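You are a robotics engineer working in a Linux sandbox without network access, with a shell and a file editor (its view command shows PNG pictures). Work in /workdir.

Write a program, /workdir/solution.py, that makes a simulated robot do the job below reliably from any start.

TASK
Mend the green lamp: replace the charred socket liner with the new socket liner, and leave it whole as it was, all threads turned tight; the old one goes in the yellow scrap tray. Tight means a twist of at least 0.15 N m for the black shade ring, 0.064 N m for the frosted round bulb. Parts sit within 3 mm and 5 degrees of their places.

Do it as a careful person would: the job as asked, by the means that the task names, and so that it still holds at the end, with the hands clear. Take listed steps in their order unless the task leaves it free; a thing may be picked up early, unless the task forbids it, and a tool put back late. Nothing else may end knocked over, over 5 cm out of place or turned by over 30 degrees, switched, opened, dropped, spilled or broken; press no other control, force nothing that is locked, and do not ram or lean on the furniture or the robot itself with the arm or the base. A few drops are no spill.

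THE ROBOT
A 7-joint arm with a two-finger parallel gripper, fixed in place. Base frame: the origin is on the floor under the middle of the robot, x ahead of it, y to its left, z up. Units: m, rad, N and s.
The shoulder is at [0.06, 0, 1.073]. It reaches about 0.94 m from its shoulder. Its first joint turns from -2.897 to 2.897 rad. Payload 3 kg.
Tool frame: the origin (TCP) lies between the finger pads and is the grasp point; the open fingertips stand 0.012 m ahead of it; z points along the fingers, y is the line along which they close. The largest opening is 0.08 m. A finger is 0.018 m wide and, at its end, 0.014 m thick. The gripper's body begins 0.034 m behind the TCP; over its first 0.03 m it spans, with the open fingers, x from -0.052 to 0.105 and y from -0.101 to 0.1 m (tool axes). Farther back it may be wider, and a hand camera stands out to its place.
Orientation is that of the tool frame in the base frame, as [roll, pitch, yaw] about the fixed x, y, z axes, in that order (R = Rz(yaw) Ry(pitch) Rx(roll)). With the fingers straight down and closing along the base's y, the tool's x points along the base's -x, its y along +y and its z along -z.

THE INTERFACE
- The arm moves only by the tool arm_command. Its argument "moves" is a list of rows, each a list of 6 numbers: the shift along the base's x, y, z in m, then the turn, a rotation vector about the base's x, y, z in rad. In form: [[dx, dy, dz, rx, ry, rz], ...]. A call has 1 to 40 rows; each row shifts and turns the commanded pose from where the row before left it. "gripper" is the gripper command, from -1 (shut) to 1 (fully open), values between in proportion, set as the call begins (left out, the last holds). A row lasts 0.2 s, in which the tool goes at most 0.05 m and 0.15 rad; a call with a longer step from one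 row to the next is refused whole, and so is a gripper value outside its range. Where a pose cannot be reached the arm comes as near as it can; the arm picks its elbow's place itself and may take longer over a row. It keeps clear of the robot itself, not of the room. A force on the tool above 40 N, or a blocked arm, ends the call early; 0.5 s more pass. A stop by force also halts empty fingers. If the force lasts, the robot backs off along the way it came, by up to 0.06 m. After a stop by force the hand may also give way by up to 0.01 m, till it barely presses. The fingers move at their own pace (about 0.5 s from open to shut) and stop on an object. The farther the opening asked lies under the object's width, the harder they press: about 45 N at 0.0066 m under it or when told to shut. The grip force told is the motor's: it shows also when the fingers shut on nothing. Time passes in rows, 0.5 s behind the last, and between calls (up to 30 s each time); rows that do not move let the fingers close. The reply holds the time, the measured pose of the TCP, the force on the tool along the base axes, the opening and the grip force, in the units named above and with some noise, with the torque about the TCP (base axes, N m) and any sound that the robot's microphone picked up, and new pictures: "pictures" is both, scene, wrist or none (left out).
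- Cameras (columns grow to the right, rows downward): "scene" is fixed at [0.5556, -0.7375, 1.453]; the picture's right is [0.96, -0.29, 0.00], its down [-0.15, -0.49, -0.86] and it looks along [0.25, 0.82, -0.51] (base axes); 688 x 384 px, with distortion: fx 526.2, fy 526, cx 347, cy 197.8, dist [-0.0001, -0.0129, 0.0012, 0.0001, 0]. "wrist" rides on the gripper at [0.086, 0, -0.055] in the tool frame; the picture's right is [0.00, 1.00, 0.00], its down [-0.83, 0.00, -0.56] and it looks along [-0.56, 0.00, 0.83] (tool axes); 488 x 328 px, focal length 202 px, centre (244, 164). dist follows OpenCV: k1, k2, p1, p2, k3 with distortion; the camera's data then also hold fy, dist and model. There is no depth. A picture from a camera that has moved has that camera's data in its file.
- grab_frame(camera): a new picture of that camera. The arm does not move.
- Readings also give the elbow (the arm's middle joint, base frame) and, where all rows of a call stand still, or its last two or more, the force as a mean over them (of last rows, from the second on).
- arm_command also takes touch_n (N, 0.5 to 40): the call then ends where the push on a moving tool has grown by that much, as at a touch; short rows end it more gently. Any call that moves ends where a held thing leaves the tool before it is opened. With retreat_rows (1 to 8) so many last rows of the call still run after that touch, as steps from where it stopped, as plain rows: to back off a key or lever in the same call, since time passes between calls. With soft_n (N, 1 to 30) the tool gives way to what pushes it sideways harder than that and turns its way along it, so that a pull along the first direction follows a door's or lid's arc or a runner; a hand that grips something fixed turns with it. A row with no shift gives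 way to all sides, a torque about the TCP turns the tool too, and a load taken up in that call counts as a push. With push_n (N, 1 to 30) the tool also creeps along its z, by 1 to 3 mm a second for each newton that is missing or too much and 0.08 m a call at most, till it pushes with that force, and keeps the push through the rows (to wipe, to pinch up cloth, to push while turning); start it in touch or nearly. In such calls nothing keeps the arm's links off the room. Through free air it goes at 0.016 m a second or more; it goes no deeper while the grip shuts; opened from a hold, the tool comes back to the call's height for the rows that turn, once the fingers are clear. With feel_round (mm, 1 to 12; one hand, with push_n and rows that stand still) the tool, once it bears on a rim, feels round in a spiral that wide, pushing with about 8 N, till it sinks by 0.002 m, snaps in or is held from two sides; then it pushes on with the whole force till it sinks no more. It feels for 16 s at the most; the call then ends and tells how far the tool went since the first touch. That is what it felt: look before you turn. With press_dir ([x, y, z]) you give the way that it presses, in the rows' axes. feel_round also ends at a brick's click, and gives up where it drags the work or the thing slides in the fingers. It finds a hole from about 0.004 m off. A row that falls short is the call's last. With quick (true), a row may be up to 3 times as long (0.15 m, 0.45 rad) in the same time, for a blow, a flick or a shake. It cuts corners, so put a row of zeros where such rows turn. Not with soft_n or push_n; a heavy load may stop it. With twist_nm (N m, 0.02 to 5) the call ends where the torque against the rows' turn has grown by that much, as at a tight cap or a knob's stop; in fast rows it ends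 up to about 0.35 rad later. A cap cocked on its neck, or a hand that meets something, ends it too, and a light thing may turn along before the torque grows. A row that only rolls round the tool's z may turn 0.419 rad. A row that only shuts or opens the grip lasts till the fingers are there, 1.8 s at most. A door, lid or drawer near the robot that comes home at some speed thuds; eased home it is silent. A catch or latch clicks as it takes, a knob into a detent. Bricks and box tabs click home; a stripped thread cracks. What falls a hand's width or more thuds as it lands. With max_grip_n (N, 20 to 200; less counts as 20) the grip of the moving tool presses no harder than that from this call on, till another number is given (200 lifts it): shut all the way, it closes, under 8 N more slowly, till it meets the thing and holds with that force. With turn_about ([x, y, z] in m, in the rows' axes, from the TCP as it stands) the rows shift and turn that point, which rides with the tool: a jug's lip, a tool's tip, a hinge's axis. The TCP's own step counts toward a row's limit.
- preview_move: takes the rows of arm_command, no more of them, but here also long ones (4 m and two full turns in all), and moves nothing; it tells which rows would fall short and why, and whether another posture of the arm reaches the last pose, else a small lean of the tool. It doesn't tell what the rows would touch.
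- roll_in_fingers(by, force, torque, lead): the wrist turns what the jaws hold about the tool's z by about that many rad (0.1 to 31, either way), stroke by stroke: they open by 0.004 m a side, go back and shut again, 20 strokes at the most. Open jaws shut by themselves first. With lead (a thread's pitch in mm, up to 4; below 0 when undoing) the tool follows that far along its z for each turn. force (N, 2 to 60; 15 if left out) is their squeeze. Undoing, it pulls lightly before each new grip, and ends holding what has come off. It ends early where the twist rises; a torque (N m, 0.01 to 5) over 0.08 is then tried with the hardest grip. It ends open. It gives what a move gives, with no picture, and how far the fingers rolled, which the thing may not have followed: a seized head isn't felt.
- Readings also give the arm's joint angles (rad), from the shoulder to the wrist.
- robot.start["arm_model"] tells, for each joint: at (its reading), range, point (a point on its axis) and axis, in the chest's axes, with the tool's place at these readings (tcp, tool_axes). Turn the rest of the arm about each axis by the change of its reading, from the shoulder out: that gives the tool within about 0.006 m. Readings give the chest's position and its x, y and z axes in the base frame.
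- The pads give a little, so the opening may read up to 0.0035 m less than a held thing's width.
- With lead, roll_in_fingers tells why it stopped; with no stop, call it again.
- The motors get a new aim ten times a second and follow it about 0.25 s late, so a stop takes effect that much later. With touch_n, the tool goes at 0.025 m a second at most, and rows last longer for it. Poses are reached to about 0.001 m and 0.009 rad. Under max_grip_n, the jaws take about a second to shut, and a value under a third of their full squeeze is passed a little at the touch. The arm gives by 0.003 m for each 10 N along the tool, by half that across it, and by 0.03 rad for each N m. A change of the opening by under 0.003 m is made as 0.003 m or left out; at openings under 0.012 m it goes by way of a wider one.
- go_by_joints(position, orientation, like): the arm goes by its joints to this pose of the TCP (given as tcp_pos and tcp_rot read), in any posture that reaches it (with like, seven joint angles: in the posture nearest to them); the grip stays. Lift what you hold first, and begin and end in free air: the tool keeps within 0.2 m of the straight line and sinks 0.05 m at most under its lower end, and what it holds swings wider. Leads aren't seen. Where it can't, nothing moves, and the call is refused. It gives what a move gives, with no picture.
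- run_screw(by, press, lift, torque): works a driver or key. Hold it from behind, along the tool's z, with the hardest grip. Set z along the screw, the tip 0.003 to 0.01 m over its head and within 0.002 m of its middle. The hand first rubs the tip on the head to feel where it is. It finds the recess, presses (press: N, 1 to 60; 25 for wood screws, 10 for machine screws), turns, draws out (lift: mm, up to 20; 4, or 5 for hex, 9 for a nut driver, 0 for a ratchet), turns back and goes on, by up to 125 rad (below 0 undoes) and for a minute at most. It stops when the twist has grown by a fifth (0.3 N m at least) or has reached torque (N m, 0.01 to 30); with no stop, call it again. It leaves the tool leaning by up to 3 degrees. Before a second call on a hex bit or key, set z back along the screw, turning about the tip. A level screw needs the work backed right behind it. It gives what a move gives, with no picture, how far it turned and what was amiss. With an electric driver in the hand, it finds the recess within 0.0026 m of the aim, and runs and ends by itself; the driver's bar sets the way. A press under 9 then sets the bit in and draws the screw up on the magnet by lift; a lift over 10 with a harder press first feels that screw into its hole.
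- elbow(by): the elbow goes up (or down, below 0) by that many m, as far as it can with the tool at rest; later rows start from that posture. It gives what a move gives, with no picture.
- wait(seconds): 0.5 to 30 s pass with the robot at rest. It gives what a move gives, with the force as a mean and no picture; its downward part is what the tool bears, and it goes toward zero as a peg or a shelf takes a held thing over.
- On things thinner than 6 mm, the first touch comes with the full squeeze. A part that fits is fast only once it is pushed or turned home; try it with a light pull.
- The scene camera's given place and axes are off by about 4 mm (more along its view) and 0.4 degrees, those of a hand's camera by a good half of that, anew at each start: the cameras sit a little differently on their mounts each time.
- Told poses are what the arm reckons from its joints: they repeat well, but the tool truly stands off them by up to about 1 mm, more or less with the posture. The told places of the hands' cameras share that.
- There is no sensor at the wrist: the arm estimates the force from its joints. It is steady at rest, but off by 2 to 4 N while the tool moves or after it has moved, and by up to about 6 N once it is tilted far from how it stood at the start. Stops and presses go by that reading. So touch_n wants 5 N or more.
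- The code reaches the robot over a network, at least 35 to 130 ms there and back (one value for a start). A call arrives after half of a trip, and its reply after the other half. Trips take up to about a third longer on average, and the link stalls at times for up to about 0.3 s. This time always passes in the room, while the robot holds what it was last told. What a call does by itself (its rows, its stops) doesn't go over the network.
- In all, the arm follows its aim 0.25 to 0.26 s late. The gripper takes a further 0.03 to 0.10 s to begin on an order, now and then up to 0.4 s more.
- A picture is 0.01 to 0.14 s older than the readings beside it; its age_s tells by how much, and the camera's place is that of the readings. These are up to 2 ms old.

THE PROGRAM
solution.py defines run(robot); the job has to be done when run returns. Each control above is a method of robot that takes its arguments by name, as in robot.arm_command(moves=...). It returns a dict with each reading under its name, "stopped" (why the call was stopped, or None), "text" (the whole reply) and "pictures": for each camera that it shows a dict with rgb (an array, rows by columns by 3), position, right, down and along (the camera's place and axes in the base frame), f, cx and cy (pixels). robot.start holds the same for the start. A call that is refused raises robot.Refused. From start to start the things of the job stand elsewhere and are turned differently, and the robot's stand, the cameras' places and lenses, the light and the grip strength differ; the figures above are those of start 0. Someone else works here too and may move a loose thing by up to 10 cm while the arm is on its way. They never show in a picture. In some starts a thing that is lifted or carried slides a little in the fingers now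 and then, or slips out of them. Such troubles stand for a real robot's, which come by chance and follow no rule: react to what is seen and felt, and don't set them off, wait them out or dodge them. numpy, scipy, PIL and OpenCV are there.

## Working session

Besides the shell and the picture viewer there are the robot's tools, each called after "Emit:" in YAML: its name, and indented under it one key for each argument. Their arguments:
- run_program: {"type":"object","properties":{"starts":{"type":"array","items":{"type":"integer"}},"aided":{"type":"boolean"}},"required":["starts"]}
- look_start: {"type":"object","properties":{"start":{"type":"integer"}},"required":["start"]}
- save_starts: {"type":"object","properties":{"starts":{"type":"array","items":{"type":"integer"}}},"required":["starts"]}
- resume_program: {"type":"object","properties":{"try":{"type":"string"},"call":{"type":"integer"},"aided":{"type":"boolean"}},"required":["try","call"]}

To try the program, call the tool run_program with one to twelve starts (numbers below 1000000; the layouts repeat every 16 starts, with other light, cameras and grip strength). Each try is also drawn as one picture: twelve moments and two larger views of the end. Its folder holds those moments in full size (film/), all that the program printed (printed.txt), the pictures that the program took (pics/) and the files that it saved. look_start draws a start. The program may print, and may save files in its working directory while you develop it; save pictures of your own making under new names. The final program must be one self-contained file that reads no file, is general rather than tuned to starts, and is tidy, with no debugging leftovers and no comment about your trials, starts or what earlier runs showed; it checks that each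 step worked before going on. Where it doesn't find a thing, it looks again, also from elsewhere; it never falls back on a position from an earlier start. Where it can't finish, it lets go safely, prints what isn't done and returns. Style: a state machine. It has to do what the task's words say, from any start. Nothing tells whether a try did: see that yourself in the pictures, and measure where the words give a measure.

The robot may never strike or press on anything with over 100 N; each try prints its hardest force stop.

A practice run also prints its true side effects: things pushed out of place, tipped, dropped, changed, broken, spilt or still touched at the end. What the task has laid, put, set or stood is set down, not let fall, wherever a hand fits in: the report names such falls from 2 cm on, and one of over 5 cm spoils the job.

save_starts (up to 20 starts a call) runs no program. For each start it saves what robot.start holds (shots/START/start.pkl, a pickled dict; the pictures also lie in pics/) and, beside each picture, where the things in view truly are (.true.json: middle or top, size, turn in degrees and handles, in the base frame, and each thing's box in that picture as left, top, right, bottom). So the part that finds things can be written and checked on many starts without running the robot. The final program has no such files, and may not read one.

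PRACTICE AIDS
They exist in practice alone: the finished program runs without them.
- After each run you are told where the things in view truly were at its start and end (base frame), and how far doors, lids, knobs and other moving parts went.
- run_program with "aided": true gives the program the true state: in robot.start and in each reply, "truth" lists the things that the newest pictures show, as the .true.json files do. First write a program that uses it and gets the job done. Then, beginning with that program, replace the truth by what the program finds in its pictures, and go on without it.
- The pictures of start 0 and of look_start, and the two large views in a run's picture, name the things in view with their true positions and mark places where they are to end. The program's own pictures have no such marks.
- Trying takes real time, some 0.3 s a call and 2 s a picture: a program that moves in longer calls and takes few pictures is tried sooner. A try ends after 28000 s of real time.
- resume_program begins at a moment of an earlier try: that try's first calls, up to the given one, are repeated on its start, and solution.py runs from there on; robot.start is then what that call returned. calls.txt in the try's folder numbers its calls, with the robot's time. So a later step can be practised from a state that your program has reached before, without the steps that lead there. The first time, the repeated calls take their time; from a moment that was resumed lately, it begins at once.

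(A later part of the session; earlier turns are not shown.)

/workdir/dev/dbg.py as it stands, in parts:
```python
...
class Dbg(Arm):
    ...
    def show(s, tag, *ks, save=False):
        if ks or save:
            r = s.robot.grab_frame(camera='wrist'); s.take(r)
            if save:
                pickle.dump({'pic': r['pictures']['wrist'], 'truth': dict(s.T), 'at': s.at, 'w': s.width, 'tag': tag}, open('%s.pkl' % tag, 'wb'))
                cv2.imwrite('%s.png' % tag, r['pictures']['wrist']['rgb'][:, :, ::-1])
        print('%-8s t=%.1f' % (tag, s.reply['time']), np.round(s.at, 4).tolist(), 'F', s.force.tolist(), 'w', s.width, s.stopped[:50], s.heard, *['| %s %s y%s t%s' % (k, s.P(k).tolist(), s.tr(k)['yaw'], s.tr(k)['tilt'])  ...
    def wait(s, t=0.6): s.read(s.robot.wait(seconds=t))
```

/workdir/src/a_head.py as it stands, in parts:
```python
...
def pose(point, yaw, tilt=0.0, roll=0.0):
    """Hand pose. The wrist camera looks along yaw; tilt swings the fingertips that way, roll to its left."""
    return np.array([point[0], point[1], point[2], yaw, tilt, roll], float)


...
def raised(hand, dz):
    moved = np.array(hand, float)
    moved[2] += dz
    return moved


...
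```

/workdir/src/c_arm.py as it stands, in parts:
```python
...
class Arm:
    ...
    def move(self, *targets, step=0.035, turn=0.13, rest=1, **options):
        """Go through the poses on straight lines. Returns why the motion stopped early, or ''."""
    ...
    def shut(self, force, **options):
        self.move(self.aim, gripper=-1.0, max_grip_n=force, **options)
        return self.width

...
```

```bash
cd /workdir; cat src/e_plan.py src/f_job.py
```

```text
# ---------------------------------------------------------------- where the hand goes

HOVER = 0.055


class Planner:
    """Chooses places and hand poses that are within reach and leave room to the things round about."""

    YAWS = np.linspace(-np.pi, np.pi, 48, endpoint=False)

    def __init__(self, arm, bench):
        self.arm, self.bench = arm, bench

    def option(self, part, pivot, point, yaw, tilt, roll, lean):
        """The cost and the pose that bring `pivot` (tool frame) to the point, leant outward if the reach needs it."""
        off = self.arm.bearing(point) - yaw
        for angle in np.arange(0, lean + 0.01, 0.02):
            hand = pose(point, yaw, tilt + angle * np.cos(off), roll + angle * np.sin(off))
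            hand[:3] -= frame(hand) @ pivot
            slack = min(self.arm.slack(hand), self.arm.slack(raised(hand, HOVER)))
            if slack > 0.001:
                points = carried(hand_points(part.opening), hand)
                points = np.vstack([points + dz * UP for dz in (0, 0.02, 0.04)])
                gaps = np.array(self.bench.gaps(points, part) + self.bench.wall_gaps(points))
                if gaps.min() < 0:
                    break
                crowding = (np.maximum(0.015 - gaps, 0) ** 2).sum() / 0.005 ** 2
                turn = abs(yaw - self.arm.aim[3])
                turning = 0.05 * (abs(off) + turn) + 0.5 * (turn > 0.05 and apart(hand, self.arm.aim) < 0.02)
                return crowding + turning + 3 * angle + 20 * max(0.01 - slack, 0), hand
        return np.inf, None

    def releases(self, part, grip, target, lean):
        """Ways to stand the gripped part upright on the target."""
        x, y, z = FINGERS_DOWN @ grip.axis
        tilt, roll = (angle * (abs(angle) > 0.025) for angle in (np.arctan2(x, np.hypot(y, z)), np.arctan2(y, z)))
        yaws = self.arm.usable_yaws(target.foot, self.YAWS) if abs(roll) < 0.5 else []
        options = [self.option(part, grip.foot, target.foot, yaw, tilt, roll, lean) for yaw in yaws]
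        return [(cost, hand) for cost, hand in options if hand is not None]

    def release(self, part, target, lean):
        options = self.releases(part, self.bench.grip, target, lean)
        if not options:
            raise Setback(f"there is no way to set the {part.name} down")
        return min(options, key=lambda x: x[0] + 0.5 * abs(wrap(part.spin + x[1][3])))[1]

    def grip(self, part, target, lean, most_tilt):
        """The pose to grip a part in, such that it can be set on the target afterwards."""
        point, best = part.place.along(part.grip), (np.inf, None)
        yaws = self.arm.usable_yaws(point, self.YAWS)
        for tilt in sorted(np.arange(-most_tilt, most_tilt + 0.01, 0.1), key=abs):
            awkward = abs(tilt) + 0.3 * (tilt < -0.01)
            if awkward >= best[0]:
                continue
            options = [self.option(part, np.zeros(3), point, yaw, tilt, 0.0, 0.04) for yaw in yaws]
            grip = Place(part.place.foot).seen_from(pose(point, 0.0, tilt))
            releases = self.releases(part, grip, target, lean)
            for cost, hand in options:
                for more, end in releases if hand is not None else ():
                    total = awkward + cost + more + 0.5 * abs(wrap(part.spin + end[3] - hand[3]))
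                    best = min(best, (total, hand), key=lambda x: x[0])
        if best[1] is None:
            raise Setback(f"there is no way to grip the {part.name}")
        return best[1]

    def spots(self, part, footing):
        """Bare places for a part on the side of the lamp away from the tray, with their costs."""
        bench, board, radius = self.bench, self.bench.board, part.shape.radius
        spots = board.grid(0.01)
        spots = spots[((spots - bench.base.place.foot) @ bench.tray_side() < -radius)
                      & (board.inside_by(spots) > footing) & (board.local(spots)[:, 1] < board.half[1] - 0.085)]
        tilt = np.arccos(-bench.grip.axis[2].clip(-1, 1)) if bench.held is part else 0.8 * part.tilt
        upright, tilted = (np.array([self.arm.slack(pose(spot + part.grip * UP, self.arm.bearing(spot), angle))
                                     for spot in spots]) for angle in (0.0, tilt))
        to_lamp = apart(spots, bench.base.place.foot) - radius - SHADE.radius
        to_liner = apart(spots, bench.new.place.foot) - radius - LINER.radius
        costs = pinch(to_lamp, 0.025) + pinch(to_liner, 0.045) + 2 * to_lamp + 10 * np.maximum(0.01 - upright, 0)
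        usable = (tilted > 0.005) & (apart(spots[:, None], bench.clutter).min(axis=1, initial=1) > radius + 0.004)
        return spots[usable], costs[usable]

    def parking(self, part):
        """Where to park the dome or the shade; the dome's place leaves room for the shade."""
        dome, shade = self.bench.dome, self.bench.shade
        domes, dome_costs = self.spots(dome, 0.06) if part is dome else (dome.place.foot[None], np.zeros(1))
        shades, shade_costs = self.spots(shade, 0.028)
        between = apart(domes[:, None], shades) - DOME.radius - SHADE.radius
        costs = dome_costs[:, None] + shade_costs + pinch(between, 0.025)
        if not np.isfinite(costs).any():
            raise Setback(f"there is no room to park the {part.name}")
        for_dome, for_shade = np.unravel_index(np.argmin(costs), costs.shape)
        return Place(domes[for_dome] if part is dome else shades[for_shade])

    def way(self, target, opening):
        """Up, across and down to the target, no higher than the things in between ask."""
        start, bench = self.arm.aim, self.bench
        load = hand_points(opening)
        if bench.held:
            load = np.vstack([load, bench.grip.foot + bench.held.shape.points @ bench.grip.axes])
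        count = int(apart(start, target) / 0.01 + abs(start[3] - target[3]) / 0.15) + 2
        for z in max(start[2], target[2]) + np.arange(0, 0.2, 0.01):
            across = np.linspace(at_height(start, z), at_height(target, z), count)
            if all(min(bench.gaps(carried(load, hand), bench.held)) > 0.018 for hand in across):
                break
        corners = [hand for hand, end in ((across[0], start), (across[-1], target)) if hand[2] > end[2] + 0.002]
        return [self.arm.within_reach(hand) for hand in corners] + [target]


def pinch(gap, wanted):
    """The cost of a gap that is narrower than wanted."""
    return np.where(gap > 0.008, (np.maximum(wanted - gap, 0) / 0.01) ** 2, np.inf)


# ---------------------------------------------------------------- the job

class State(Enum):
    SURVEY = "find the lamp and the things round it"
    DOME_OFF = "take the dome off"
    BULB_OUT = "unscrew the bulb"
    SHADE_OFF = "pull the shell off, with shade and ring"
    OLD_LINER_OUT = "put the charred liner in the scrap tray"
    NEW_LINER_IN = "fit the new liner"
    SHADE_ON = "put the shell back, with shade and ring"
    RING_TIGHT = "press the shell home and tighten the ring"
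    BULB_IN = "screw the bulb in tight"
    DOME_ON = "put the dome back"
    CHECK = "check the lamp and the tray"


class Job:
    """The states' actions, and the motions that they share."""

    THREAD_PITCH = 2.8
    RING_TORQUE, BULB_TORQUE = 0.22, 0.08

    def __init__(self, robot):
        self.robot, self.arm = robot, Arm(robot)
        self.start = self.arm.at.copy()
        self.mount = np.zeros(6)
        self.bench = self.planner = self.taken_from = None

    # ---- looking

    def look(self):
        arm, bench = self.arm, self.bench
        view = View(self.robot.grab_frame(camera="wrist")["pictures"]["wrist"], self.mount)
        if bench and bench.held:
            if arm.width < bench.held.width / 2:
                raise Setback(f"the {bench.held.name} has slipped out of the fingers")
            bench.measure_grip(view, arm.at)
        for side in (1, -1):
            view.cover(carried((FINGER_OUTLINE + [0, arm.width / 2, 0]) * [1, side, 1], arm.at))
        return view

    def lookout(self, board, along=0.0, back=0.19, turn=0.0):
        point = board.middle + along * board.axes[0] - back * board.axes[1] + 0.29 * UP
        return self.arm.within_reach(pose(point, board.yaw + turn))

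    def search(self, thing, view):
        """Find a thing that is not where it was: in this picture, or else from all round the board."""
        bench = self.bench
        thing.lost = True
        stands = [self.lookout(bench.board, along, back, turn) for back, turn in ((0.14, 0.0), (0.04, 1.5), (0.04, -1.5))
                  for along in (-0.18, 0.0, 0.18)]
        while not bench.find(thing, [view]):
            if not stands:
                raise Setback(f"the {thing.name} is nowhere to be seen")
            stands.sort(key=lambda hand: apart(hand, self.arm.at) + 0.1 * abs(hand[3] - self.arm.at[3]))
            self.travel(stands.pop(0))
            view = self.look()

    def review(self, main):
        """Measure one thing anew, and make sure that the loose parts in sight have stayed where they were."""
        bench, view = self.bench, self.look()
        main = bench.marker() if main and main.seated else main
        loose = [part for part in (bench.dome, bench.bulb, bench.shade, bench.new)
                 if not part.seated and part not in (main, bench.held)]
        gone = [thing for thing in [main] + loose if thing and not bench.follow(thing, view, thing is main)]
        for thing in gone:
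            self.search(thing, view)
        return view

    def find_lost(self):
        for thing in self.bench.things if self.bench else ():
            if thing.lost:
                self.search(thing, self.look())

    # ---- handling

    def travel(self, target, opening=None):
        options = {} if opening is None else {"gripper": opening / 0.04 - 1}
        self.arm.go(*self.planner.way(target, max(opening or 0, self.arm.width)), step=0.028, **options)

    def hover(self, plan, thing, opening=None):
        """Go over the planned pose, look at the thing there and plan again, until plan and picture agree."""
        hand = plan()
        for _ in range(4):
            self.travel(raised(hand, HOVER), opening)
            view = self.review(thing)
            if thing is self.bench.bulb and thing.seated:
                self.bench.height_in_lamp(thing, view)
            hand = plan()
            change = np.abs(raised(hand, HOVER) - self.arm.aim)
            if change[:3].max() < 0.006 and change[3:].max() < 0.15:
                self.arm.go(raised(hand, HOVER))
                return hand
        raise Setback("things keep moving")

    def reach_for(self, part, target, lean, most_tilt):
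        """Bring the open fingers round a part; in the shade they feel for its floor."""
        arm = self.arm
        hand = self.hover(lambda: self.planner.grip(part, target(), lean, most_tilt), part, part.opening)
        if arm.lower(hand[2] - 0.012 * (part is self.bench.shade)):
            arm.go(at_height(hand, arm.at[2] + 0.001))
        if abs(arm.at[2] - hand[2]) > 0.005:
            raise Setback(f"the fingers do not get down round the {part.name} as they should")
        return hand

    def close_on(self, part):
        if abs(self.arm.shut(part.force) - part.width) > 0.004:
            raise Setback(f"the fingers have not closed on the {part.name}")

    def take(self, part, target, lean=0.0):
        """Grip a part in a way that suits its target, free it from the lamp and lift it."""
        arm, bench = self.arm, self.bench
        if bench.held is part:
            return
        hand = self.reach_for(part, target, lean, part.tilt)
        if part is bench.bulb and part.seated:
            if not any("come off" in arm.roll(by=-20, force=part.force, lead=-self.THREAD_PITCH) for _ in range(2)):
                raise Setback("the bulb has not come off its thread")
        else:
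            self.close_on(part)
        if part is bench.shade and part.seated:
            self.rock_loose()
        bench.pick_up(part, part.place.seen_from(hand), arm.at)
        self.taken_from = arm.at.copy()
        arm.go(raised(arm.aim, HOVER), step=0.015)
        self.review(None)

    def gives(self, pull):
        """Whether the gripped part follows a light pull; the arm's own give keeps the force small."""
        home = self.arm.at.copy()
        self.arm.move(at_height(self.arm.aim, home[2] + pull))
        return self.arm.at[2] - home[2] > 0.5 * pull

    def rock_loose(self):
        """The shell's push fit may hold more than the lamp weighs, so it is rocked under a light pull."""
        pulled = raised(self.arm.aim, 0.0013)
        for angle in (0.02, 0.03, 0.04, 0.05, 0.06):
            rock = pose(np.zeros(3), 0.0, 0.0, angle)
            self.arm.move(pulled, pulled + rock, pulled - rock, pulled, turn=0.03)
            if self.gives(0.003):
                return
        self.arm.move(raised(pulled, -0.0013))
        raise Setback("the shell does not come loose")

    def set_down(self, part, target, onto, lean=0.0):
        """Lower the held part until its target bears it."""
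        hand = self.hover(lambda: self.planner.release(part, target(), lean), onto)
        rest = hand[2] + part.shape.radius * np.sin(self.bench.grip.carried_by(hand).lean)
        if not self.arm.lower(rest - 0.012) or abs(self.arm.at[2] - rest) > 0.0055:
            raise Setback(f"the {part.name} does not come to rest where it should")
        self.bench.release(self.arm.at)

    def withdraw(self, part):
        self.arm.open(part.opening)
        self.arm.go(raised(self.arm.aim, HOVER), step=0.02)

    def carry(self, part, target, onto=None, lean=0.0):
        """Move a part to its target, let go and see where it stands."""
        self.take(part, target, lean)
        self.set_down(part, target, onto, lean)
        self.withdraw(part)
        return self.review(part)

    def put_on_lamp(self, part, offset, height):
        """Fit a part, unless it is in place; it must sit within that offset from the axis and height over its seat."""
        bench = self.bench

        def in_place():
            miss = part.place.foot - bench.seat(part).foot
            return bench.held is not part and apart(miss, UP) < offset and abs(miss[2]) < height

        if not in_place():
            self.carry(part, lambda: bench.seat(part), bench.base)
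        if not in_place():
            raise Setback(f"the {part.name} does not sit right on the lamp")
        part.seated = True
        part.place = bench.seat(part)

    # ---- states

    def survey(self):
        """Find the dome, calibrate the wrist camera on it, then find the rest."""
        arm = self.arm
        self.bench = None
        overview, dome = self.find_dome()
        over, bearing = dome.along(DOME.height + 0.045), arm.bearing(dome.foot)
        arm.go(arm.within_reach(at_height(pose(over, bearing), arm.aim[2])), gripper=1.0)
        views = []
        for turn, tilt in ((-1.5, 0.0), (3.0, 0.0), (1.5, 0.0), (0.0, 0.0), (0.0, 0.5)):
            arm.go(arm.within_reach(pose(over, bearing + turn, tilt)))
            views.append(self.look())
        self.mount, dome = calibrate(views, dome)
        overview.remount(self.mount)
        views.append(overview)
        self.bench = Bench(dome, views)
        self.planner = Planner(arm, self.bench)
        for thing in self.bench.things:
            if thing.lost:
                self.bench.find(thing, views)

    def find_dome(self):
        """Go to where the scene camera shows the board, or else look round for it, and find the dome on it."""
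        arm = self.arm
        level = arm.shoulder[2] - 0.3
        board = board_in(View(self.robot.grab_frame(camera="scene")["pictures"]["scene"]), level)
        stands = [self.lookout(board)] if board else []
        stands += [at_height(pose(arm.shoulder + 0.45 * heading(angle), angle), self.start[2])
                   for angle in (0.0, 0.7, 1.4, 0.0, -0.7, -1.4)]
        arm.go(at_height(arm.aim, self.start[2]))
        for stand in stands:
            arm.go(stand)
            board = board_in(self.look(), level)
            for along in (0.0, -0.12, 0.12) if board else ():
                arm.go(self.lookout(board, along))
                view = self.look()
                dome = dome_in(view)
                if dome:
                    return view, dome
        raise Setback("the lamp is nowhere to be seen")

    def dome_off(self):
        self.carry(self.bench.dome, lambda: self.planner.parking(self.bench.dome))

    def bulb_out(self):
        bench = self.bench
        self.carry(bench.bulb, lambda: Place(bench.block.place.foot * FLAT + bench.level * UP), bench.block, 0.04)
        if apart(bench.bulb.place.foot, bench.block.place.foot) > 0.007:
            raise Setback("the bulb does not stand in its block")

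    def shade_off(self):
        self.carry(self.bench.shade, lambda: self.planner.parking(self.bench.shade))

    def old_liner_out(self):
        bench = self.bench
        if bench.held or not bench.scrapped():
            self.carry(bench.old, lambda: Place(bench.tray.place.along(0.004)), bench.tray, 0.3)
        if not bench.scrapped():
            raise Setback("the charred liner is not in the tray")

    def new_liner_in(self):
        self.put_on_lamp(self.bench.new, 0.004, 0.004)

    def shade_on(self):
        self.put_on_lamp(self.bench.shade, 0.004, 0.004)

    def ring_tight(self):
        """A shell that is not home would turn with the ring, so the ring's torque proves both."""
        arm, shade = self.arm, self.bench.shade
        hand = self.reach_for(shade, lambda: shade.place, 0.0, 0.0)
        self.close_on(shade)
        arm.press(30)
        arm.open(shade.opening)
        arm.go(at_height(hand, arm.at[2] + 0.005))
        if "twist" not in arm.roll(by=0.8, force=25, torque=self.RING_TORQUE):
            raise Setback("the ring does not get tight")
        self.withdraw(shade)
        self.review(shade)

    def bulb_in(self):
        arm, bench, bulb = self.arm, self.bench, self.bench.bulb

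        def thread_start():
            return bench.seat(bulb, 0.007)

        if bulb.seated:
            self.reach_for(bulb, lambda: bulb.place, 0.0, 0.0)
        else:
            self.take(bulb, thread_start)
            self.set_down(bulb, thread_start, bench.base)
            bulb.seated = True
        if np.abs(arm.aim[4:]).max() > 0.02:
            arm.open(bulb.width + 0.005)
            arm.go(pose(thread_start().along(bulb.grip), arm.aim[3]))
        if not any("twist" in arm.roll(by=20, force=15, torque=self.BULB_TORQUE, lead=self.THREAD_PITCH)
                   for _ in range(2)):
            raise Setback("the bulb does not get tight")
        arm.go(pose(bench.base.place.foot * FLAT + arm.at[2] * UP, arm.bearing(arm.at) + 0.8))
        self.close_on(bulb)
        if not arm.turn_to_stop(0.5):
            raise Setback("the bulb is not at the end of its thread")
        self.withdraw(bulb)
        over = bench.height_in_lamp(bulb, self.review(bulb))
        if over is None or over > 0.003:
            print("The bulb has jammed before it was home; it has to come out again.")
            return [State.BULB_OUT, State.BULB_IN]

    def dome_on(self):
        self.put_on_lamp(self.bench.dome, 0.002, 0.003)

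    def check(self):
        """A last look, from well clear of everything. Returns the states that have to be gone through again."""
        bench = self.bench
        self.travel(self.lookout(bench.board, 0.1 * bench.tray_side() @ bench.board.axes[0], 0.14))
        view = self.review(bench.base)
        for thing in (bench.tray, bench.old):
            if not bench.follow(thing, view):
                self.search(thing, view)
        return [] if bench.scrapped() else [State.OLD_LINER_OUT, State.CHECK]

    # ---- troubles

    def recover(self):
        """Note what has been lost, let go of what is not free, and lift the hand."""
        arm, bench = self.arm, self.bench
        arm.read(self.robot.wait(seconds=1.0))
        arm.aim = arm.at.copy()
        if bench is None:
            return
        if bench.held and arm.width < bench.held.width / 2:
            bench.held.lost = True
            bench.release(arm.at)
        if not bench.held:
            arm.open(min(arm.width + 0.012, 0.08))
        if arm.at[2] < bench.level + 0.24:
            arm.move(arm.within_reach(raised(arm.aim, HOVER)), step=0.015)

    def give_up(self):
        """Set what is still held back where it came from, and draw the hand away."""
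        arm, bench = self.arm, self.bench
        if bench and bench.held:
            self.travel(raised(self.taken_from, HOVER))
            arm.lower(self.taken_from[2] - 0.02)
            self.withdraw(bench.held)
            bench.release(self.taken_from)
        arm.move(arm.within_reach(at_height(arm.aim, self.start[2])), step=0.02)


def run(robot):
    job = Job(robot)
    actions = {State.SURVEY: job.survey, State.DOME_OFF: job.dome_off, State.BULB_OUT: job.bulb_out,
               State.SHADE_OFF: job.shade_off, State.OLD_LINER_OUT: job.old_liner_out,
               State.NEW_LINER_IN: job.new_liner_in, State.SHADE_ON: job.shade_on, State.RING_TIGHT: job.ring_tight,
               State.BULB_IN: job.bulb_in, State.DOME_ON: job.dome_on, State.CHECK: job.check}
    pending, tries = list(State), Counter()
    while pending and tries[pending[0]] < 6:
        state = pending[0]
        tries[state] += 1
        try:
            job.find_lost()
            pending[:1] = actions[state]() or []
        except (Setback, robot.Refused) as trouble:
            print(f"Trying to {state.value}: {trouble}")
            with suppress(Setback, robot.Refused):
                job.recover()
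    if not pending:
        print("The lamp is mended, and the charred liner is in the scrap tray.")
        return
    with suppress(Setback, robot.Refused):
        job.give_up()
    print("Not done: " + "; ".join(state.value for state in pending))
```

```bash
cd /workdir; cat dev/build.sh dev/hook.py dev/fault.py dev/faults.json dev/ed.py dev/dbg.py dev/mk2.sh dev/vlib.py dev/pk.py; ls runs | tail -20
```

```text
#!/bin/sh
# build.sh [extra files...]
cd /workdir && cat src/a_head.py src/b_vision.py src/b_shapes.py src/c_arm.py src/d_bench.py src/e_plan.py src/f_job.py "$@" > solution.py && python -c "import ast;ast.parse(open('solution.py').read())" && wc -l solution.py


# ---- dev hook
import pickle, traceback, time as _time
_run = run
_KEYS = dict(base='base', dome='dome', bulb='bulb', shade='shell', old='charred', new='new')
_U = np.array([1, -1, 0]) / 2 ** .5; _V = np.array([1, 1, 0]) / 2 ** .5
def run(robot):
    log = open('log.txt', 'w'); T = {}; S = dict(n=0, state='', job=None, t=0.0, pic=None, now=[], worst={})
    def say(*a): print('%5.0f' % S['t'], *a, file=log, flush=True)
    S['say'] = say; globals()['_S'] = S
    def take(r):
        S['now'] = []
        for t in r.get('truth') or []:
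            if 'centre' in t and 'size' in t: T[t['name']] = t; S['now'].append(t['name'])
    class Proxy:
        start = robot.start; Refused = robot.Refused
        def __getattr__(s, name):
            f = getattr(robot, name)
            def call(**k):
                if 'before_call' in globals(): before_call(S, robot, name, k)
                r = f(**k); S['t'] = r.get('time', S['t']); S['calls'] = S.get('calls', 0) + 1
                if name == 'grab_frame': take(r); S['pic'] = r['pictures'].get('wrist')
                elif r.get('stopped') or 'heard' in r['text'] or name != 'arm_command' or (len(k['moves']) == 3 and not any(k['moves'][1])):
                    say('      #%d' % S['calls'], name[:4], r['tcp_pos'], r['tcp_rot'][2], 'w', r['gripper_width'], 'F', r['ft_force'], 'Mz', r['moment'][2], (r['stopped'] or '')[:64], *[l for l in r['text'].split('\n') if l.startswith(('heard', 'fingers'))])
                return r
            return call
    def wrap_method(cls, name, after):
        f = getattr(cls, name)
        def g(s, *a, **k):
            r = f(s, *a, **k); after(s, r, *a, **k); return r
        setattr(cls, name, g)
    def true_foot(key):
        for n, t in T.items():
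            if key in n and n in S['now']: return np.array([t['centre'][0], t['centre'][1], t['foot_top_z'][0]]), t['tilt']
        return None, None
    def looked(job, view):
        S['n'] += 1; S['job'] = job; b = job.bench
        bel = {t.name: (t.place.foot, t.place.axis, t.seated, t.lost) for t in b.things if t.place} if b else {}
        pickle.dump(dict(pic=S['pic'], truth=dict(T), now=S['now'], at=job.arm.at, w=job.arm.width, tag=S['state'], mount=job.mount, beliefs=bel, held=b and b.held and b.held.name), open('%02d_%s.pkl' % (S['n'], S['state']), 'wb'))
        say('  look %02d #%d' % (S['n'], S['calls']), np.round(job.arm.at, 3).tolist(), 'w', job.arm.width, *(['grip', np.round(b.grip.foot * 1000, 1), np.round(b.grip.axis, 3)] if b and b.held else []))
    def reviewed(job, view, main):
        out = []
        for a, k in _KEYS.items():
            th = getattr(job.bench, a); p, tilt = true_foot(k)
            if p is not None and th.place and (th is main or th is job.bench.held or a == 'base'): out.append('%s %s%s' % (a, np.round((th.place.foot - p) * 1000, 1).tolist(), ' tilt %d' % tilt if tilt else ''))
        say('    review', main and main.name, '| err', *out)
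    wrap_method(Job, 'look', looked); wrap_method(Job, 'review', reviewed)
    _match = Bench.match
    def match(s, thing, view, guess, *a, **k):
        p, sup = _match(s, thing, view, guess, *a, **k)
        if sup < 0.65 or np.linalg.norm(p.foot - guess.foot) > 0.0025: say('      match', thing.name, '%.2f' % sup, np.round((p.foot - guess.foot) * 1000, 1), 'lean %.3f' % p.lean)
        return p, sup
    Bench.match = match
    _search = Job.search
    def search(s, thing, view):
        old = thing.place and thing.place.foot.round(3); say('  SEARCH', thing.name, old); _search(s, thing, view)
        say('  found', thing.place.foot.round(3)); print('t=%.0f %s searched %s: %s -> %s lean %.2f' % (S['t'], S['state'], thing.name, old, thing.place.foot.round(3), thing.place.lean))
    Job.search = search
    for st in State:
        def make(st, f):
            def g(job):
                S['state'] = st.name.lower(); say(st.name, '#%d' % S.get('calls', 0))
                try: r = f(job)
                except Setback as e: say('  SETBACK', e); print('t=%.0f' % S['t'], end=' '); raise
                if st is State.SURVEY:
                    L = job.bench.base.place.foot; say('  mount', np.round(job.mount * 1000, 1), 'lamp', L.round(4), *['| %s %s' % (t.name, np.round([(t.place.foot - L) @ _U, (t.place.foot - L) @ _V, t.place.foot[2]], 3)) for t in job.bench.things[5:] if t.place])
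                return r
            setattr(Job, st.name.lower(), g)
        make(st, getattr(Job, st.name.lower()))
    try: _run(Proxy())
    except Exception: print(traceback.format_exc()); say(traceback.format_exc())
    print('t=%.0f calls %d pics %d' % (S['t'], S.get('calls', 0), S['n']))

# ---- dev faults: emulated slips and moved things
import json
_F = json.load(open('/workdir/dev/faults.json')); _done = set()
def _truth(robot, key):
    r = robot.grab_frame(camera='wrist'); r2 = robot.grab_frame(camera='scene')
    ts = [t for t in (r.get('truth') or []) + (r2.get('truth') or []) if key in t['name'] and 'size' in t and 'centre' in t]
    return (np.array(ts[0]['centre']), ts[0]['tilt']) if ts else (None, None)
_pick = Bench.pick_up
def _pick_up(bench, part, grip, hand):
    _pick(bench, part, grip, hand)
    job, state = _S['job'], _S['state']; a = job.arm
    if state not in _F.get('drops', {}) or state in _done: return
    _done.add(state); n, lo, hi, side = _F['drops'][state]
    key = {v: k for k, v in dict(dome='dome', bulb='bulb', shell='shade', charred='charred liner', new='new liner').items()}[part.name]
    rng = np.random.default_rng(int(abs(job.start[0]) * 1e5) + len(state)); h = a.aim.copy(); w = a.width
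    P0, _ = _truth(job.robot, key)
    for k in range(n):
        dz = rng.uniform(lo, hi); off = rng.normal(0, side, 2)
        a.move(raised(h, dz / 2), raised(h, dz) + np.r_[off, 0, 0, 0, 0], step=0.015, rest=0)
        a.move(raised(h, dz + 0.02), step=0.015, gripper=(w + 0.008) / 0.04 - 1); a.move(raised(h, 0.09), rest=8)
        P, tilt = _truth(job.robot, key); d = None if P is None else P - P0
        msg = 'DROP %s dz %.0f off %s moved %s tilt %s' % (state, dz * 1000, np.round(off * 1000, 1), d if d is None else np.round(d * 1000), tilt); print(msg); _S['say'](msg, '#%d' % _S['calls'])
        if d is None or abs(tilt) > 8 or abs(d[2]) > 0.006 or k == n - 1: break
        P0 = P; h[:2] += d[:2]; h[2] += d[2] * (key == 'bulb'); a.open(part.opening); a.go(raised(h, 0.06)); a.lower(h[2]); a.shut(part.force)
    a.shut(part.force); job.taken_from = h
    raise Setback('emulated slip')
Bench.pick_up = _pick_up
_hover = Job.hover
def _hover2(job, plan, thing, opening=None):
    state = _S['state']; tag = '%s:%s' % (state, thing and thing.name)
    if tag in _F.get('moved', []) and tag not in _done:
        _done.add(tag); rng = np.random.default_rng(int(abs(job.start[0]) * 1e5) + len(tag))
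        d = heading(rng.uniform(0, 6.3)) * rng.uniform(0.02, 0.1); job.bench.settle(thing, Place((job.bench.base if thing.seated else thing).place.foot + d))
        print('MOVED', tag, d.round(3)); _S['say']('MOVED', tag, d.round(3))
    return _hover(job, plan, thing, opening)
Job.hover = _hover2
{"drops": {"dome_off": [4, 0.02, 0.055, 0.0005], "bulb_out": [4, 0.02, 0.055, 0.0005], "shade_off": [4, 0.02, 0.055, 0.0005], "old_liner_out": [4, 0.02, 0.055, 0.0005],
 "new_liner_in": [4, 0.02, 0.055, 0.0005], "shade_on": [3, 0.02, 0.055, 0.0005], "bulb_in": [4, 0.02, 0.055, 0.0005], "dome_on": [2, 0.02, 0.055, 0.0005]}}
def sub(path, old, new, count=1):
    path = '/workdir/' + path; s = open(path).read(); assert s.count(old) >= 1, (path, old); open(path, 'w').write(s.replace(old, new, count))
def between(path, a, b, new):
    path = '/workdir/' + path; s = open(path).read(); i = s.index(a); j = s.index(b, i); open(path, 'w').write(s[:i] + new + s[j:])
H, V, S, A, B, P, J = ('src/%s.py' % n for n in ('a_head', 'b_vision', 'b_shapes', 'c_arm', 'd_bench', 'e_plan', 'f_job'))

import pickle
U = np.array([1, -1, 0]) / 2 ** .5; V = np.array([1, 1, 0]) / 2 ** .5
class Dbg(Arm):
    def __init__(s, robot):
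        s.T = {}; s.n = 0; s.quiet = False
        if 'arm_model' not in robot.start:
            st = pickle.load(open('/workdir/shots/0/start.pkl', 'rb')); robot.start['arm_model'] = st['arm_model']
        super().__init__(robot)
    def take(s, r):
        for t in r.get('truth') or []:
            if 'centre' in t and 'size' in t: s.T[t['name']] = t
    def tr(s, k): return [t for n, t in s.T.items() if k in n][0]
    def P(s, k): return np.array(s.tr(k)['centre'])
    def show(s, tag, *ks, save=False):
        if ks or save:
            r = s.robot.grab_frame(camera='wrist'); s.take(r)
            if save:
                pickle.dump({'pic': r['pictures']['wrist'], 'truth': dict(s.T), 'at': s.at, 'w': s.width, 'tag': tag}, open('%s.pkl' % tag, 'wb'))
                cv2.imwrite('%s.png' % tag, r['pictures']['wrist']['rgb'][:, :, ::-1])
        print('%-8s t=%.1f' % (tag, s.reply['time']), np.round(s.at, 4).tolist(), 'F', s.force.tolist(), 'w', s.width, s.stopped[:50], s.heard, *['| %s %s y%s t%s' % (k, s.P(k).tolist(), s.tr(k)['yaw'], s.tr(k)['tilt']) for k in ks]); s.heard = ''
    def wait(s, t=0.6): s.read(s.robot.wait(seconds=t))
#!/bin/sh
cd /workdir && cat src/a_head.py src/c_arm.py dev/dbg.py $1 > solution.py && python -c "import ast;ast.parse(open('solution.py').read())"
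import sys, os, glob, pickle, time
sys.path.insert(0, '/workdir/dev')
from pk import find, sheet
for f in ('a_head', 'b_vision', 'b_shapes', 'c_arm', 'd_bench', 'e_plan', 'f_job'):
    if os.path.exists('/workdir/src/%s.py' % f): exec(compile(open('/workdir/src/%s.py' % f).read(), f, 'exec'))
np.set_printoptions(suppress=True, linewidth=170, precision=2)
MOUNTS = pickle.load(open('/workdir/dev/mounts.pkl', 'rb'))
RUNS = ['020_start1', '021_start0', '021_start2', '021_start3', '021_start5', '021_start8', '021_start12', '021_start4', '021_start15']
U = np.array([1, -1, 0]) / 2 ** .5; V = np.array([1, 1, 0]) / 2 ** .5
def cover(v):
    for side in (1, -1): v.cover(carried((FINGER_OUTLINE + [0, v.d['w'] / 2, 0]) * [1, side, 1], v.d['at']))
def load(f, mount=None, fingers=True):
    d = pickle.load(open(f, 'rb'))
    if mount is None: mount = d['mount'] if 'mount' in d else MOUNTS[f.split('/')[-2].split('_')[1]]
    v = View(d['pic'], mount); v.d = d; v.name = f.split('/')[-2][4:] + '/' + f.split('/')[-1][:-4]
    if fingers: cover(v)
    return v
def tr(v, k): return [t for n, t in v.d['truth'].items() if k in n][0]
def foot(v, k):
    t = tr(v, k); return np.array([t['centre'][0], t['centre'][1], t['foot_top_z'][0]])
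def draw(v, items, size=480, pad=12, gain=1.4):
    E = [s.edges(p, v, 3.5) for s, p in items]
    px = np.vstack([v.project(e[0])[0] for e in E if len(e[0])] or [np.array([[0, 0], [488, 328.]])])
    lo, hi = px.min(0) - pad, px.max(0) + pad; k = size / (hi - lo).max()
    M = np.array([[k, 0, -lo[0] * k], [0, k, -lo[1] * k]])
    im = cv2.warpAffine(cv2.convertScaleAbs(v.d['pic']['rgb'][:, :, ::-1], alpha=gain), M, (size, int((hi - lo)[1] * k)), flags=cv2.INTER_CUBIC)
    for e in E:
        if not len(e[0]): continue
        m, s = edge_misses(v, e, 1.5)
        for p, mm, ss in zip(v.project(e[0])[0], m, s):
            cv2.circle(im, tuple(np.round((p - lo) * k * 16).astype(int).tolist()), 20, (0, 255, 0) if ss > 5 and abs(mm) < .8 else (0, 0, 255), -1, cv2.LINE_AA, 4)
    cv2.putText(im, v.name, (3, 14), 0, 0.45, (255, 255, 0), 1); return im
def uv(p, L): return np.array([(p - L) @ U, (p - L) @ V, p[2] - 0.751]) * 1000
KEYS = dict(base='base', dome='dome', bulb='bulb', shade='shell', old='charred', new='new')
def true_bench(run, cache={}):
    if run not in cache:
        views = [load(f) for f in find(run, 'over') + find(run, 'cal') + find(run, 'calt')]
        cache[run] = Place(foot(views[1], 'dome')), views
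    B = Bench(*cache[run]); L = B.base.place.foot
    B.block.place = Place(L + 0.115 * U - 0.025 * V); B.tray.place = Place(L + 0.218 * U - 0.01 * V)
    return B
def sync(B, v):
    for a, k in KEYS.items():
        try: getattr(B, a).place = Place(foot(v, k))
        except IndexError: pass
    try:
        s = tr(v, 'shade'); B.shade.place = Place([s['centre'][0], s['centre'][1], s['foot_top_z'][1] - 0.0407])
    except IndexError: pass
    B.base.place = Place(np.r_[B.base.place.foot[:2], 0.751])
    for t in B.things:
        if t.seat is not None and t.place: t.seated = apart(t.place.foot, B.base.place.foot) < 0.004 and abs(t.place.foot[2] - 0.751 - t.seat) < 0.004
HELD = dict(dome='dome', dome2='dome', bulb='bulb', bulb2='bulb', unit='shade', unit2='shade', old='old', new='new', tray='old')
def held_in(B, v):
    tag = v.d['tag']; a, _, b = tag.partition('_')
    if b in ('up', 'there', 'turned', 'low') or tag == 'tray_hover': return getattr(B, HELD[a])
import sys, glob, pickle, cv2, numpy as np
def find(run, tag):
    fs = sorted(glob.glob('/workdir/runs/%s/*_%s.pkl' % (run, tag)) + glob.glob('/workdir/runs/%s/%s.pkl' % (run, tag)))
    return fs
def sheet(ims, cols, out='/workdir/dev/v.png'):
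    ims = list(ims); H = max(i.shape[0] for i in ims); W = max(i.shape[1] for i in ims)
    ims = [cv2.copyMakeBorder(i, 0, H - i.shape[0], 0, W - i.shape[1], 0) for i in ims]
    while len(ims) % cols: ims.append(ims[0] * 0)
    cv2.imwrite(out, np.vstack([np.hstack(ims[i:i + cols]) for i in range(0, len(ims), cols)]))
if __name__ == '__main__':
    run = sys.argv[1]; ims = []
    for tag in sys.argv[2:]:
        for f in find(run, tag)[:1]:
            im = cv2.convertScaleAbs(pickle.load(open(f, 'rb'))['pic']['rgb'][:, :, ::-1], alpha=1.3)
            cv2.putText(im, tag, (3, 14), 0, 0.5, (0, 0, 255), 1); ims.append(im)
    sheet(ims, 3)
027_start16
028_start16
029_start16
030_start19
030_start20
030_start24
030_start28
031_start28
032_start28
033_start28
034_start28
035_start28
036_start16
037_start16
038_start35
038_start40
038_start44
039_start33
039_start34
039_start35
```

```bash
cd /workdir; cat runs/039_start34/printed.txt; grep -n "BULB_OUT" -A70 runs/039_start34/log.txt | cut -c1-230 | head -110
```

```text
DROP dome_off dz 21 off [0.7 0.4] moved [0. 1. 0.] tilt 0
DROP dome_off dz 45 off [-0.1 -0.1] moved [0. 0. 0.] tilt 0
DROP dome_off dz 37 off [-0.2 -0.1] moved [-1.  0.  0.] tilt 0
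DROP dome_off dz 39 off [ 0.3 -0.2] moved [0. 0. 0.] tilt 0
t=79 Trying to take the dome off: emulated slip
t=82 dome_off searched dome: [0.636 0.369 0.929] -> [0.637 0.368 0.839] lean 0.00
DROP bulb_out dz 21 off [0.7 0.4] moved [-1.  0. -6.] tilt 0
t=205 Trying to unscrew the bulb: emulated slip
t=210 bulb_out searched bulb: [0.637 0.369 0.926] -> [0.637 0.368 0.832] lean 0.00
t=300 shade_off searched dome: [0.683 0.511 0.751] -> [0.665 0.541 0.751] lean 0.00
DROP shade_off dz 53 off [0.8 0. ] moved [ 1. -1. -2.] tilt 0
DROP shade_off dz 53 off [-0.2 -0.3] moved [0. 0. 0.] tilt 0
DROP shade_off dz 28 off [-0.2 -0.8] moved [0. 0. 0.] tilt 0
DROP shade_off dz 29 off [ 0.1 -0. ] moved [0. 0. 0.] tilt 0
t=357 Trying to pull the shell off, with shade and ring: emulated slip
t=361 shade_off searched shade: [0.637 0.368 0.898] -> [0.636 0.369 0.807] lean 0.00
DROP old_liner_out dz 52 off [ 0.5 -0.9] moved [ 2. -3. 23.] tilt 14
t=411 Trying to put the charred liner in the scrap tray: emulated slip
Trying to put the charred liner in the scrap tray: the charred liner is nowhere to be seen
Trying to put the charred liner in the scrap tray: the charred liner is nowhere to be seen
Trying to put the charred liner in the scrap tray: the charred liner is nowhere to be seen
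Trying to put the charred liner in the scrap tray: the charred liner is nowhere to be seen
Trying to put the charred liner in the scrap tray: the charred liner is nowhere to be seen
Not done: put the charred liner in the scrap tray; fit the new liner; put the shell back, with shade and ring; press the shell home and tighten the ring; screw the bulb in tight; put the dome back; check the lamp and the tray
t=580 calls 302 pics 76
34:  105 BULB_OUT #75
35-  109   look 14 #77 [0.636, 0.366, 0.931, 2.098, 0.005, -0.008] w 0.0626
36-  109     review bulb | err base [0.6, -0.2, 0.3] bulb [0.6, -0.2, 0.3]
37-  109       match bulb 0.92 [ 0.4 -0.9 -3.1] lean 0.000
38-  180       #80 roll [0.6362, 0.3667, 0.8832] 1.229 w 0.0647 F [-0.2, 0.6, 0.8] Mz 0.09  fingers rolled: -14.835
39-  198       #81 roll [0.6369, 0.3687, 0.8893] 1.229 w 0.0429 F [1.2, -0.4, -0.9] Mz 0.03 it has come off its thread and is still held fingers rolled: -3.142
40-  203 DROP bulb_out dz 21 off [0.7 0.4] moved [-1.  0. -6.] tilt 0 #88
41-  205   SETBACK emulated slip
42-  207       #90 wait [0.6369, 0.3693, 0.9791] 1.229 w 0.0 F [0.4, 0.3, -0.2] Mz -0.05 
43-  210   look 15 #93 [0.637, 0.368, 1.034, 4.371, 0.014, 0.002] w 0.0119
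44-  210   SEARCH bulb [0.637 0.369 0.926]
45-  210       match bulb 0.95 [0.  0.3 4.4] lean 0.000
46-  210   found [0.637 0.368 0.832]
47:  210 BULB_OUT #93
48-  216   look 16 #96 [0.637, 0.368, 0.94, 2.096, 0.001, -0.006] w 0.0623
49-  216     review bulb | err base [0.4, -0.2, 0.3] bulb [0.4, -0.2, 1.6]
50-  216       match bulb 0.93 [ 0.4 -0.9  4.3] lean 0.000
51-  264       #99 roll [0.6377, 0.3679, 0.8846] -1.655 w 0.0661 F [1.6, 1.2, -0.2] Mz 0.24 it turns too hard, or the strokes slip, at about 0.85 N m fingers rolled: -2.339
52-  281       #100 roll [0.6366, 0.3706, 0.8882] 1.271 w 0.0435 F [-0.1, 0.4, -1.7] Mz -0.03 it has come off its thread and is still held fingers rolled: -2.81
53-  283   look 17 #102 [0.636, 0.37, 0.944, 4.413, -0.003, 0.002] w 0.0435 grip [-2.4  0.3 52.3] [ 0.008  0.002 -1.   ]
54-  283       match new liner 0.93 [-9.8  3.7  1.5] lean 0.004
55-  283     review None | err base [0.4, -0.2, 0.3] bulb [1.0, 0.3, 0.2]
56-  289   look 18 #104 [0.701, 0.268, 0.859, 2.227, 0.002, -0.004] w 0.0435 grip [-3.  -0.2 52.3] [ 0.02   0.004 -1.   ]
57-  289     review bulb block | err base [0.4, -0.2, 0.3] bulb [-0.2, 0.7, 0.4] tilt 1
58-  294       #106 arm_ [0.7002, 0.2668, 0.8037] -0.916 w 0.0435 F [0.7, 0.2, 1.0] Mz 0.12 stopped in row 13: the force on the tool changed by as much as w
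59-  295       #107 arm_ [0.7003, 0.2668, 0.8037] -0.916 w 0.0435 F [0.0, 1.1, 1.3] Mz 0.14 stopped in row 2: the force on the tool changed by as much as wa
60-  297   look 19 #110 [0.701, 0.267, 0.858, 2.226, 0.002, -0.004] w 0.0623
61-  297     review bulb | err base [0.4, -0.2, 0.3] bulb [1.3, -0.1, 0.8]
62-  297 SHADE_OFF #110
63-  300   look 20 #112 [0.636, 0.368, 0.89, 1.571, -0.0, 0.002] w 0.0594
64-  300       match dome 0.20 [-6.5  3.4  0.4] lean 0.006
65-  300   SEARCH dome [0.683 0.511 0.751]
66-  300   found [0.665 0.541 0.751]
67-  300     review shade | err base [-0.1, 0.7, 0.3] shade [-0.1, 0.7, 0.3]
68-  308       #114 arm_ [0.6351, 0.3694, 0.8336] -1.569 w 0.0592 F [1.1, 1.7, 1.2] Mz 0.17 stopped in row 14: the force on the tool changed by as much as w
69-  309       #115 arm_ [0.635, 0.3693, 0.8336] -1.569 w 0.0592 F [0.8, 1.3, 2.5] Mz 0.2 stopped in row 3: the force on the tool changed by as much as wa
70-  312       #117 arm_ [0.6353, 0.3687, 0.8338] -1.571 w 0.0487 F [-0.1, 1.1, 0.5] Mz 0.11  heard: pop
71-  320 DROP shade_off dz 53 off [0.8 0. ] moved [ 1. -1. -2.] tilt 0 #126
72-  332 DROP shade_off dz 53 off [-0.2 -0.3] moved [0. 0. 0.] tilt 0 #135
73-  343 DROP shade_off dz 28 off [-0.2 -0.8] moved [0. 0. 0.] tilt 0 #144
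74-  355 DROP shade_off dz 29 off [ 0.1 -0. ] moved [0. 0. 0.] tilt 0 #153
75-  357   SETBACK emulated slip
76-  358       #155 wait [0.6367, 0.3679, 0.9282] -1.571 w 0.0 F [0.7, 1.2, -0.7] Mz -0.13 
77-  361   look 21 #158 [0.636, 0.368, 0.984, 1.571, -0.0, -0.001] w 0.0119
78-  361   SEARCH shade [0.637 0.368 0.898]
79-  361       match shade 0.80 [ 0.4 -0.1 -2.6] lean 0.006
80-  361   found [0.636 0.369 0.807]
81-  361 SHADE_OFF #158
82-  363   look 22 #160 [0.635, 0.369, 0.892, 1.571, -0.002, 0.002] w 0.0597
83-  363     review shade | err base [-0.1, -0.1, 0.3] shade [-0.1, -0.1, 0.6]
84-  368       #162 arm_ [0.6362, 0.3684, 0.8344] -1.571 w 0.0594 F [-0.7, 1.6, 2.6] Mz 0.1 stopped in row 14: the force on the tool changed by as much as w
85-  370       #163 arm_ [0.6363, 0.3682, 0.8343] -1.571 w 0.0594 F [-1.0, 1.2, 2.7] Mz -0.02 stopped in row 2: the force on the tool changed by as much as wa
86-  376   look 23 #169 [0.635, 0.368, 0.894, 1.571, -0.0, -0.001] w 0.0487 grip [-0.3  0.2 28.1] [ 0.004  0.003 -1.   ]
87-  376     review None | err base [-0.1, -0.1, 0.3] shade [-0.1, 0.4, 0.5]
88-  382   look 24 #171 [0.437, 0.505, 0.834, 1.571, -0.0, -0.001] w 0.0487 grip [-0.3  0.2 27.8] [ 0.005  0.003 -1.   ]
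89-  382     review None | err base [-0.1, -0.1, 0.3] shade [-0.5, -0.0, 0.3]
90-  388       #173 arm_ [0.4368, 0.5043, 0.7792] -1.571 w 0.0487 F [-1.4, 0.5, 1.6] Mz 0.23 stopped in row 14: the force on the tool changed by as much as w
91-  389       #174 arm_ [0.4366, 0.5041, 0.7792] -1.571 w 0.0487 F [-1.6, -0.6, 2.8] Mz 0.19 stopped in row 2: the force on the tool changed by as much as wa
92-  392   look 25 #177 [0.437, 0.504, 0.834, 1.571, -0.0, -0.001] w 0.0597
93-  392     review shade | err base [-0.1, -0.1, 0.3] shade [-0.3, 0.5, 0.1]
94-  392 OLD_LINER_OUT #177
95-  397   look 26 #180 [0.635, 0.369, 0.882, 1.704, -0.0, -0.004] w 0.0357
96-  397       match shade 0.63 [ 0.4 -0.3  0.3] lean 0.012
97-  397     review charred liner | err base [0.6, 0.5, 0.3] old [0.6, 0.5, 0.3]
98-  408 DROP old_liner_out dz 52 off [ 0.5 -0.9] moved [ 2. -3. 23.] tilt 14 #190
99-  411   SETBACK emulated slip
100-  412       #192 wait [0.6355, 0.3688, 0.9168] -1.439 w 0.0 F [0.4, 1.5, -1.0] Mz -0.21 
101-  415   look 27 #195 [0.636, 0.369, 0.972, 1.703, 0.002, 0.002] w 0.0119
102-  415   SEARCH charred liner [0.635 0.369 0.895]
103-  415       match charred liner 0.55 [ 2.5 -3.1 15. ] lean 0.002
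104-  419   look 28 #197 [0.655, 0.399, 1.042, 2.283, -0.002, 0.001] w 0.0119
105-  419       match charred liner 0.32 [-2.9  1.2 11.4] lean 0.000
106-  421   look 29 #199 [0.782, 0.272, 1.042, 2.281, -0.0, -0.0] w 0.0119
107-  421       match charred liner 0.45 [  3.5  -3.4 -11.5] lean 0.000
108-  425   look 30 #201 [0.711, 0.201, 1.042, 0.786, -0.0, -0.003] w 0.0119
109-  425       match charred liner 0.43 [-0.2  6.6  9.4] lean 0.001
110-  428   look 31 #203 [0.584, 0.329, 1.042, 0.786, -0.0, -0.004] w 0.0119
111-  428       match charred liner 0.44 [-4.5 -3.  -7.6] lean 0.001
112-  431   look 32 #205 [0.456, 0.456, 1.042, 0.784, -0.0, -0.004] w 0.0119
113-  431       match charred liner 0.32 [-5.2  0.8 -9.7] lean 0.002
114-  435   look 33 #207 [0.527, 0.526, 1.042, -0.718, -0.0, -0.004] w 0.0119
115-  435       match charred liner 0.45 [ 0.1  3.6 -8.7] lean 0.001
116-  438   look 34 #209 [0.655, 0.399, 1.042, -0.716, -0.0, -0.004] w 0.0119
117-  438       match charred liner 0.46 [-0.3  3.2 -8.1] lean 0.001
```

```bash
cd /workdir; sed -n 40,125p runs/039_start34/calls.txt | cut -c1-220
```

```text
40 55.7 s arm_command
41 58.9 s arm_command
42 60.1 s arm_command
43 61.5 s arm_command
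44 62.8 s arm_command
45 65.2 s arm_command
46 65.3 s grab_frame
47 65.4 s grab_frame
48 66.7 s arm_command
49 67.7 s arm_command
50 70.9 s arm_command
51 72.1 s arm_command
52 73.5 s arm_command
53 74.8 s arm_command
54 77.2 s arm_command
55 77.3 s grab_frame
56 77.4 s grab_frame
57 78.7 s arm_command
58 80.3 s wait
59 81.5 s arm_command
60 81.6 s grab_frame
61 83.4 s arm_command
62 83.5 s grab_frame
63 84.9 s arm_command
64 87.9 s arm_command
65 89.6 s arm_command
66 91.2 s arm_command
67 91.4 s grab_frame
68 95.9 s arm_command
69 96.0 s grab_frame
70 97.9 s arm_command
71 101.3 s arm_command
72 102.5 s arm_command
73 103.7 s arm_command
74 105.1 s arm_command
75 105.3 s grab_frame
76 109.3 s arm_command
77 109.4 s grab_frame
78 110.7 s arm_command
79 113.7 s arm_command
80 179.6 s roll_in_fingers
81 197.6 s roll_in_fingers
82 197.8 s grab_frame
83 197.9 s grab_frame
84 198.9 s arm_command
85 200.1 s arm_command
86 202.8 s arm_command
87 202.8 s grab_frame
88 203.0 s grab_frame
89 205.2 s arm_command
90 206.8 s wait
91 208.1 s arm_command
92 209.7 s arm_command
93 209.8 s grab_frame
94 215.2 s arm_command
95 216.2 s arm_command
96 216.3 s grab_frame
97 217.7 s arm_command
98 220.8 s arm_command
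99 264.4 s roll_in_fingers
100 281.1 s roll_in_fingers
101 282.7 s arm_command
102 282.9 s grab_frame
103 288.6 s arm_command
104 288.7 s grab_frame
105 290.3 s arm_command
106 293.7 s arm_command
107 294.8 s arm_command
108 296.0 s arm_command
109 297.4 s arm_command
110 297.5 s grab_frame
111 300.3 s arm_command
112 300.4 s grab_frame
113 304.8 s arm_command
114 308.1 s arm_command
115 309.4 s arm_command
116 310.4 s arm_command
117 311.6 s arm_command
118 313.4 s arm_command
119 314.4 s arm_command
120 314.5 s grab_frame
121 314.6 s grab_frame
122 316.1 s arm_command
123 317.3 s arm_command
124 319.7 s arm_command
125 319.8 s grab_frame
```

```bash
cd /workdir; cat > dev/e28.py <<'EOF'
def run(robot):
    a = Dbg(robot); a.wait()
    def sh(tag): a.show(tag, 'bulb', 'base'); print('      M', a.reply['moment'])
    sh('start')
    a.shut(25); sh('shut')
    h = a.aim.copy()
    for dz in (0.001, 0.002, 0.003):
        a.move(raised(h, dz), rest=2); sh('up%.0f' % (dz * 1000))
    a.move(h, rest=2); sh('back')
    for k in range(1, 9):
        a.move(pose(h, h[3] + 0.05 * k), rest=2); sh('ccw%d' % k)
    a.move(pose(h, h[3] + 1.0), rest=2); sh('ccw1.0')
    a.move(pose(h, h[3] + 1.5), rest=2); sh('ccw1.5')
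    h = a.aim.copy()
    for dz in (0.001, 0.002, 0.003, 0.005):
        a.move(raised(h, dz), rest=2); sh('up%.0f' % (dz * 1000))
EOF
sh dev/mk2.sh dev/e28.py
```

```text
(no output)
```

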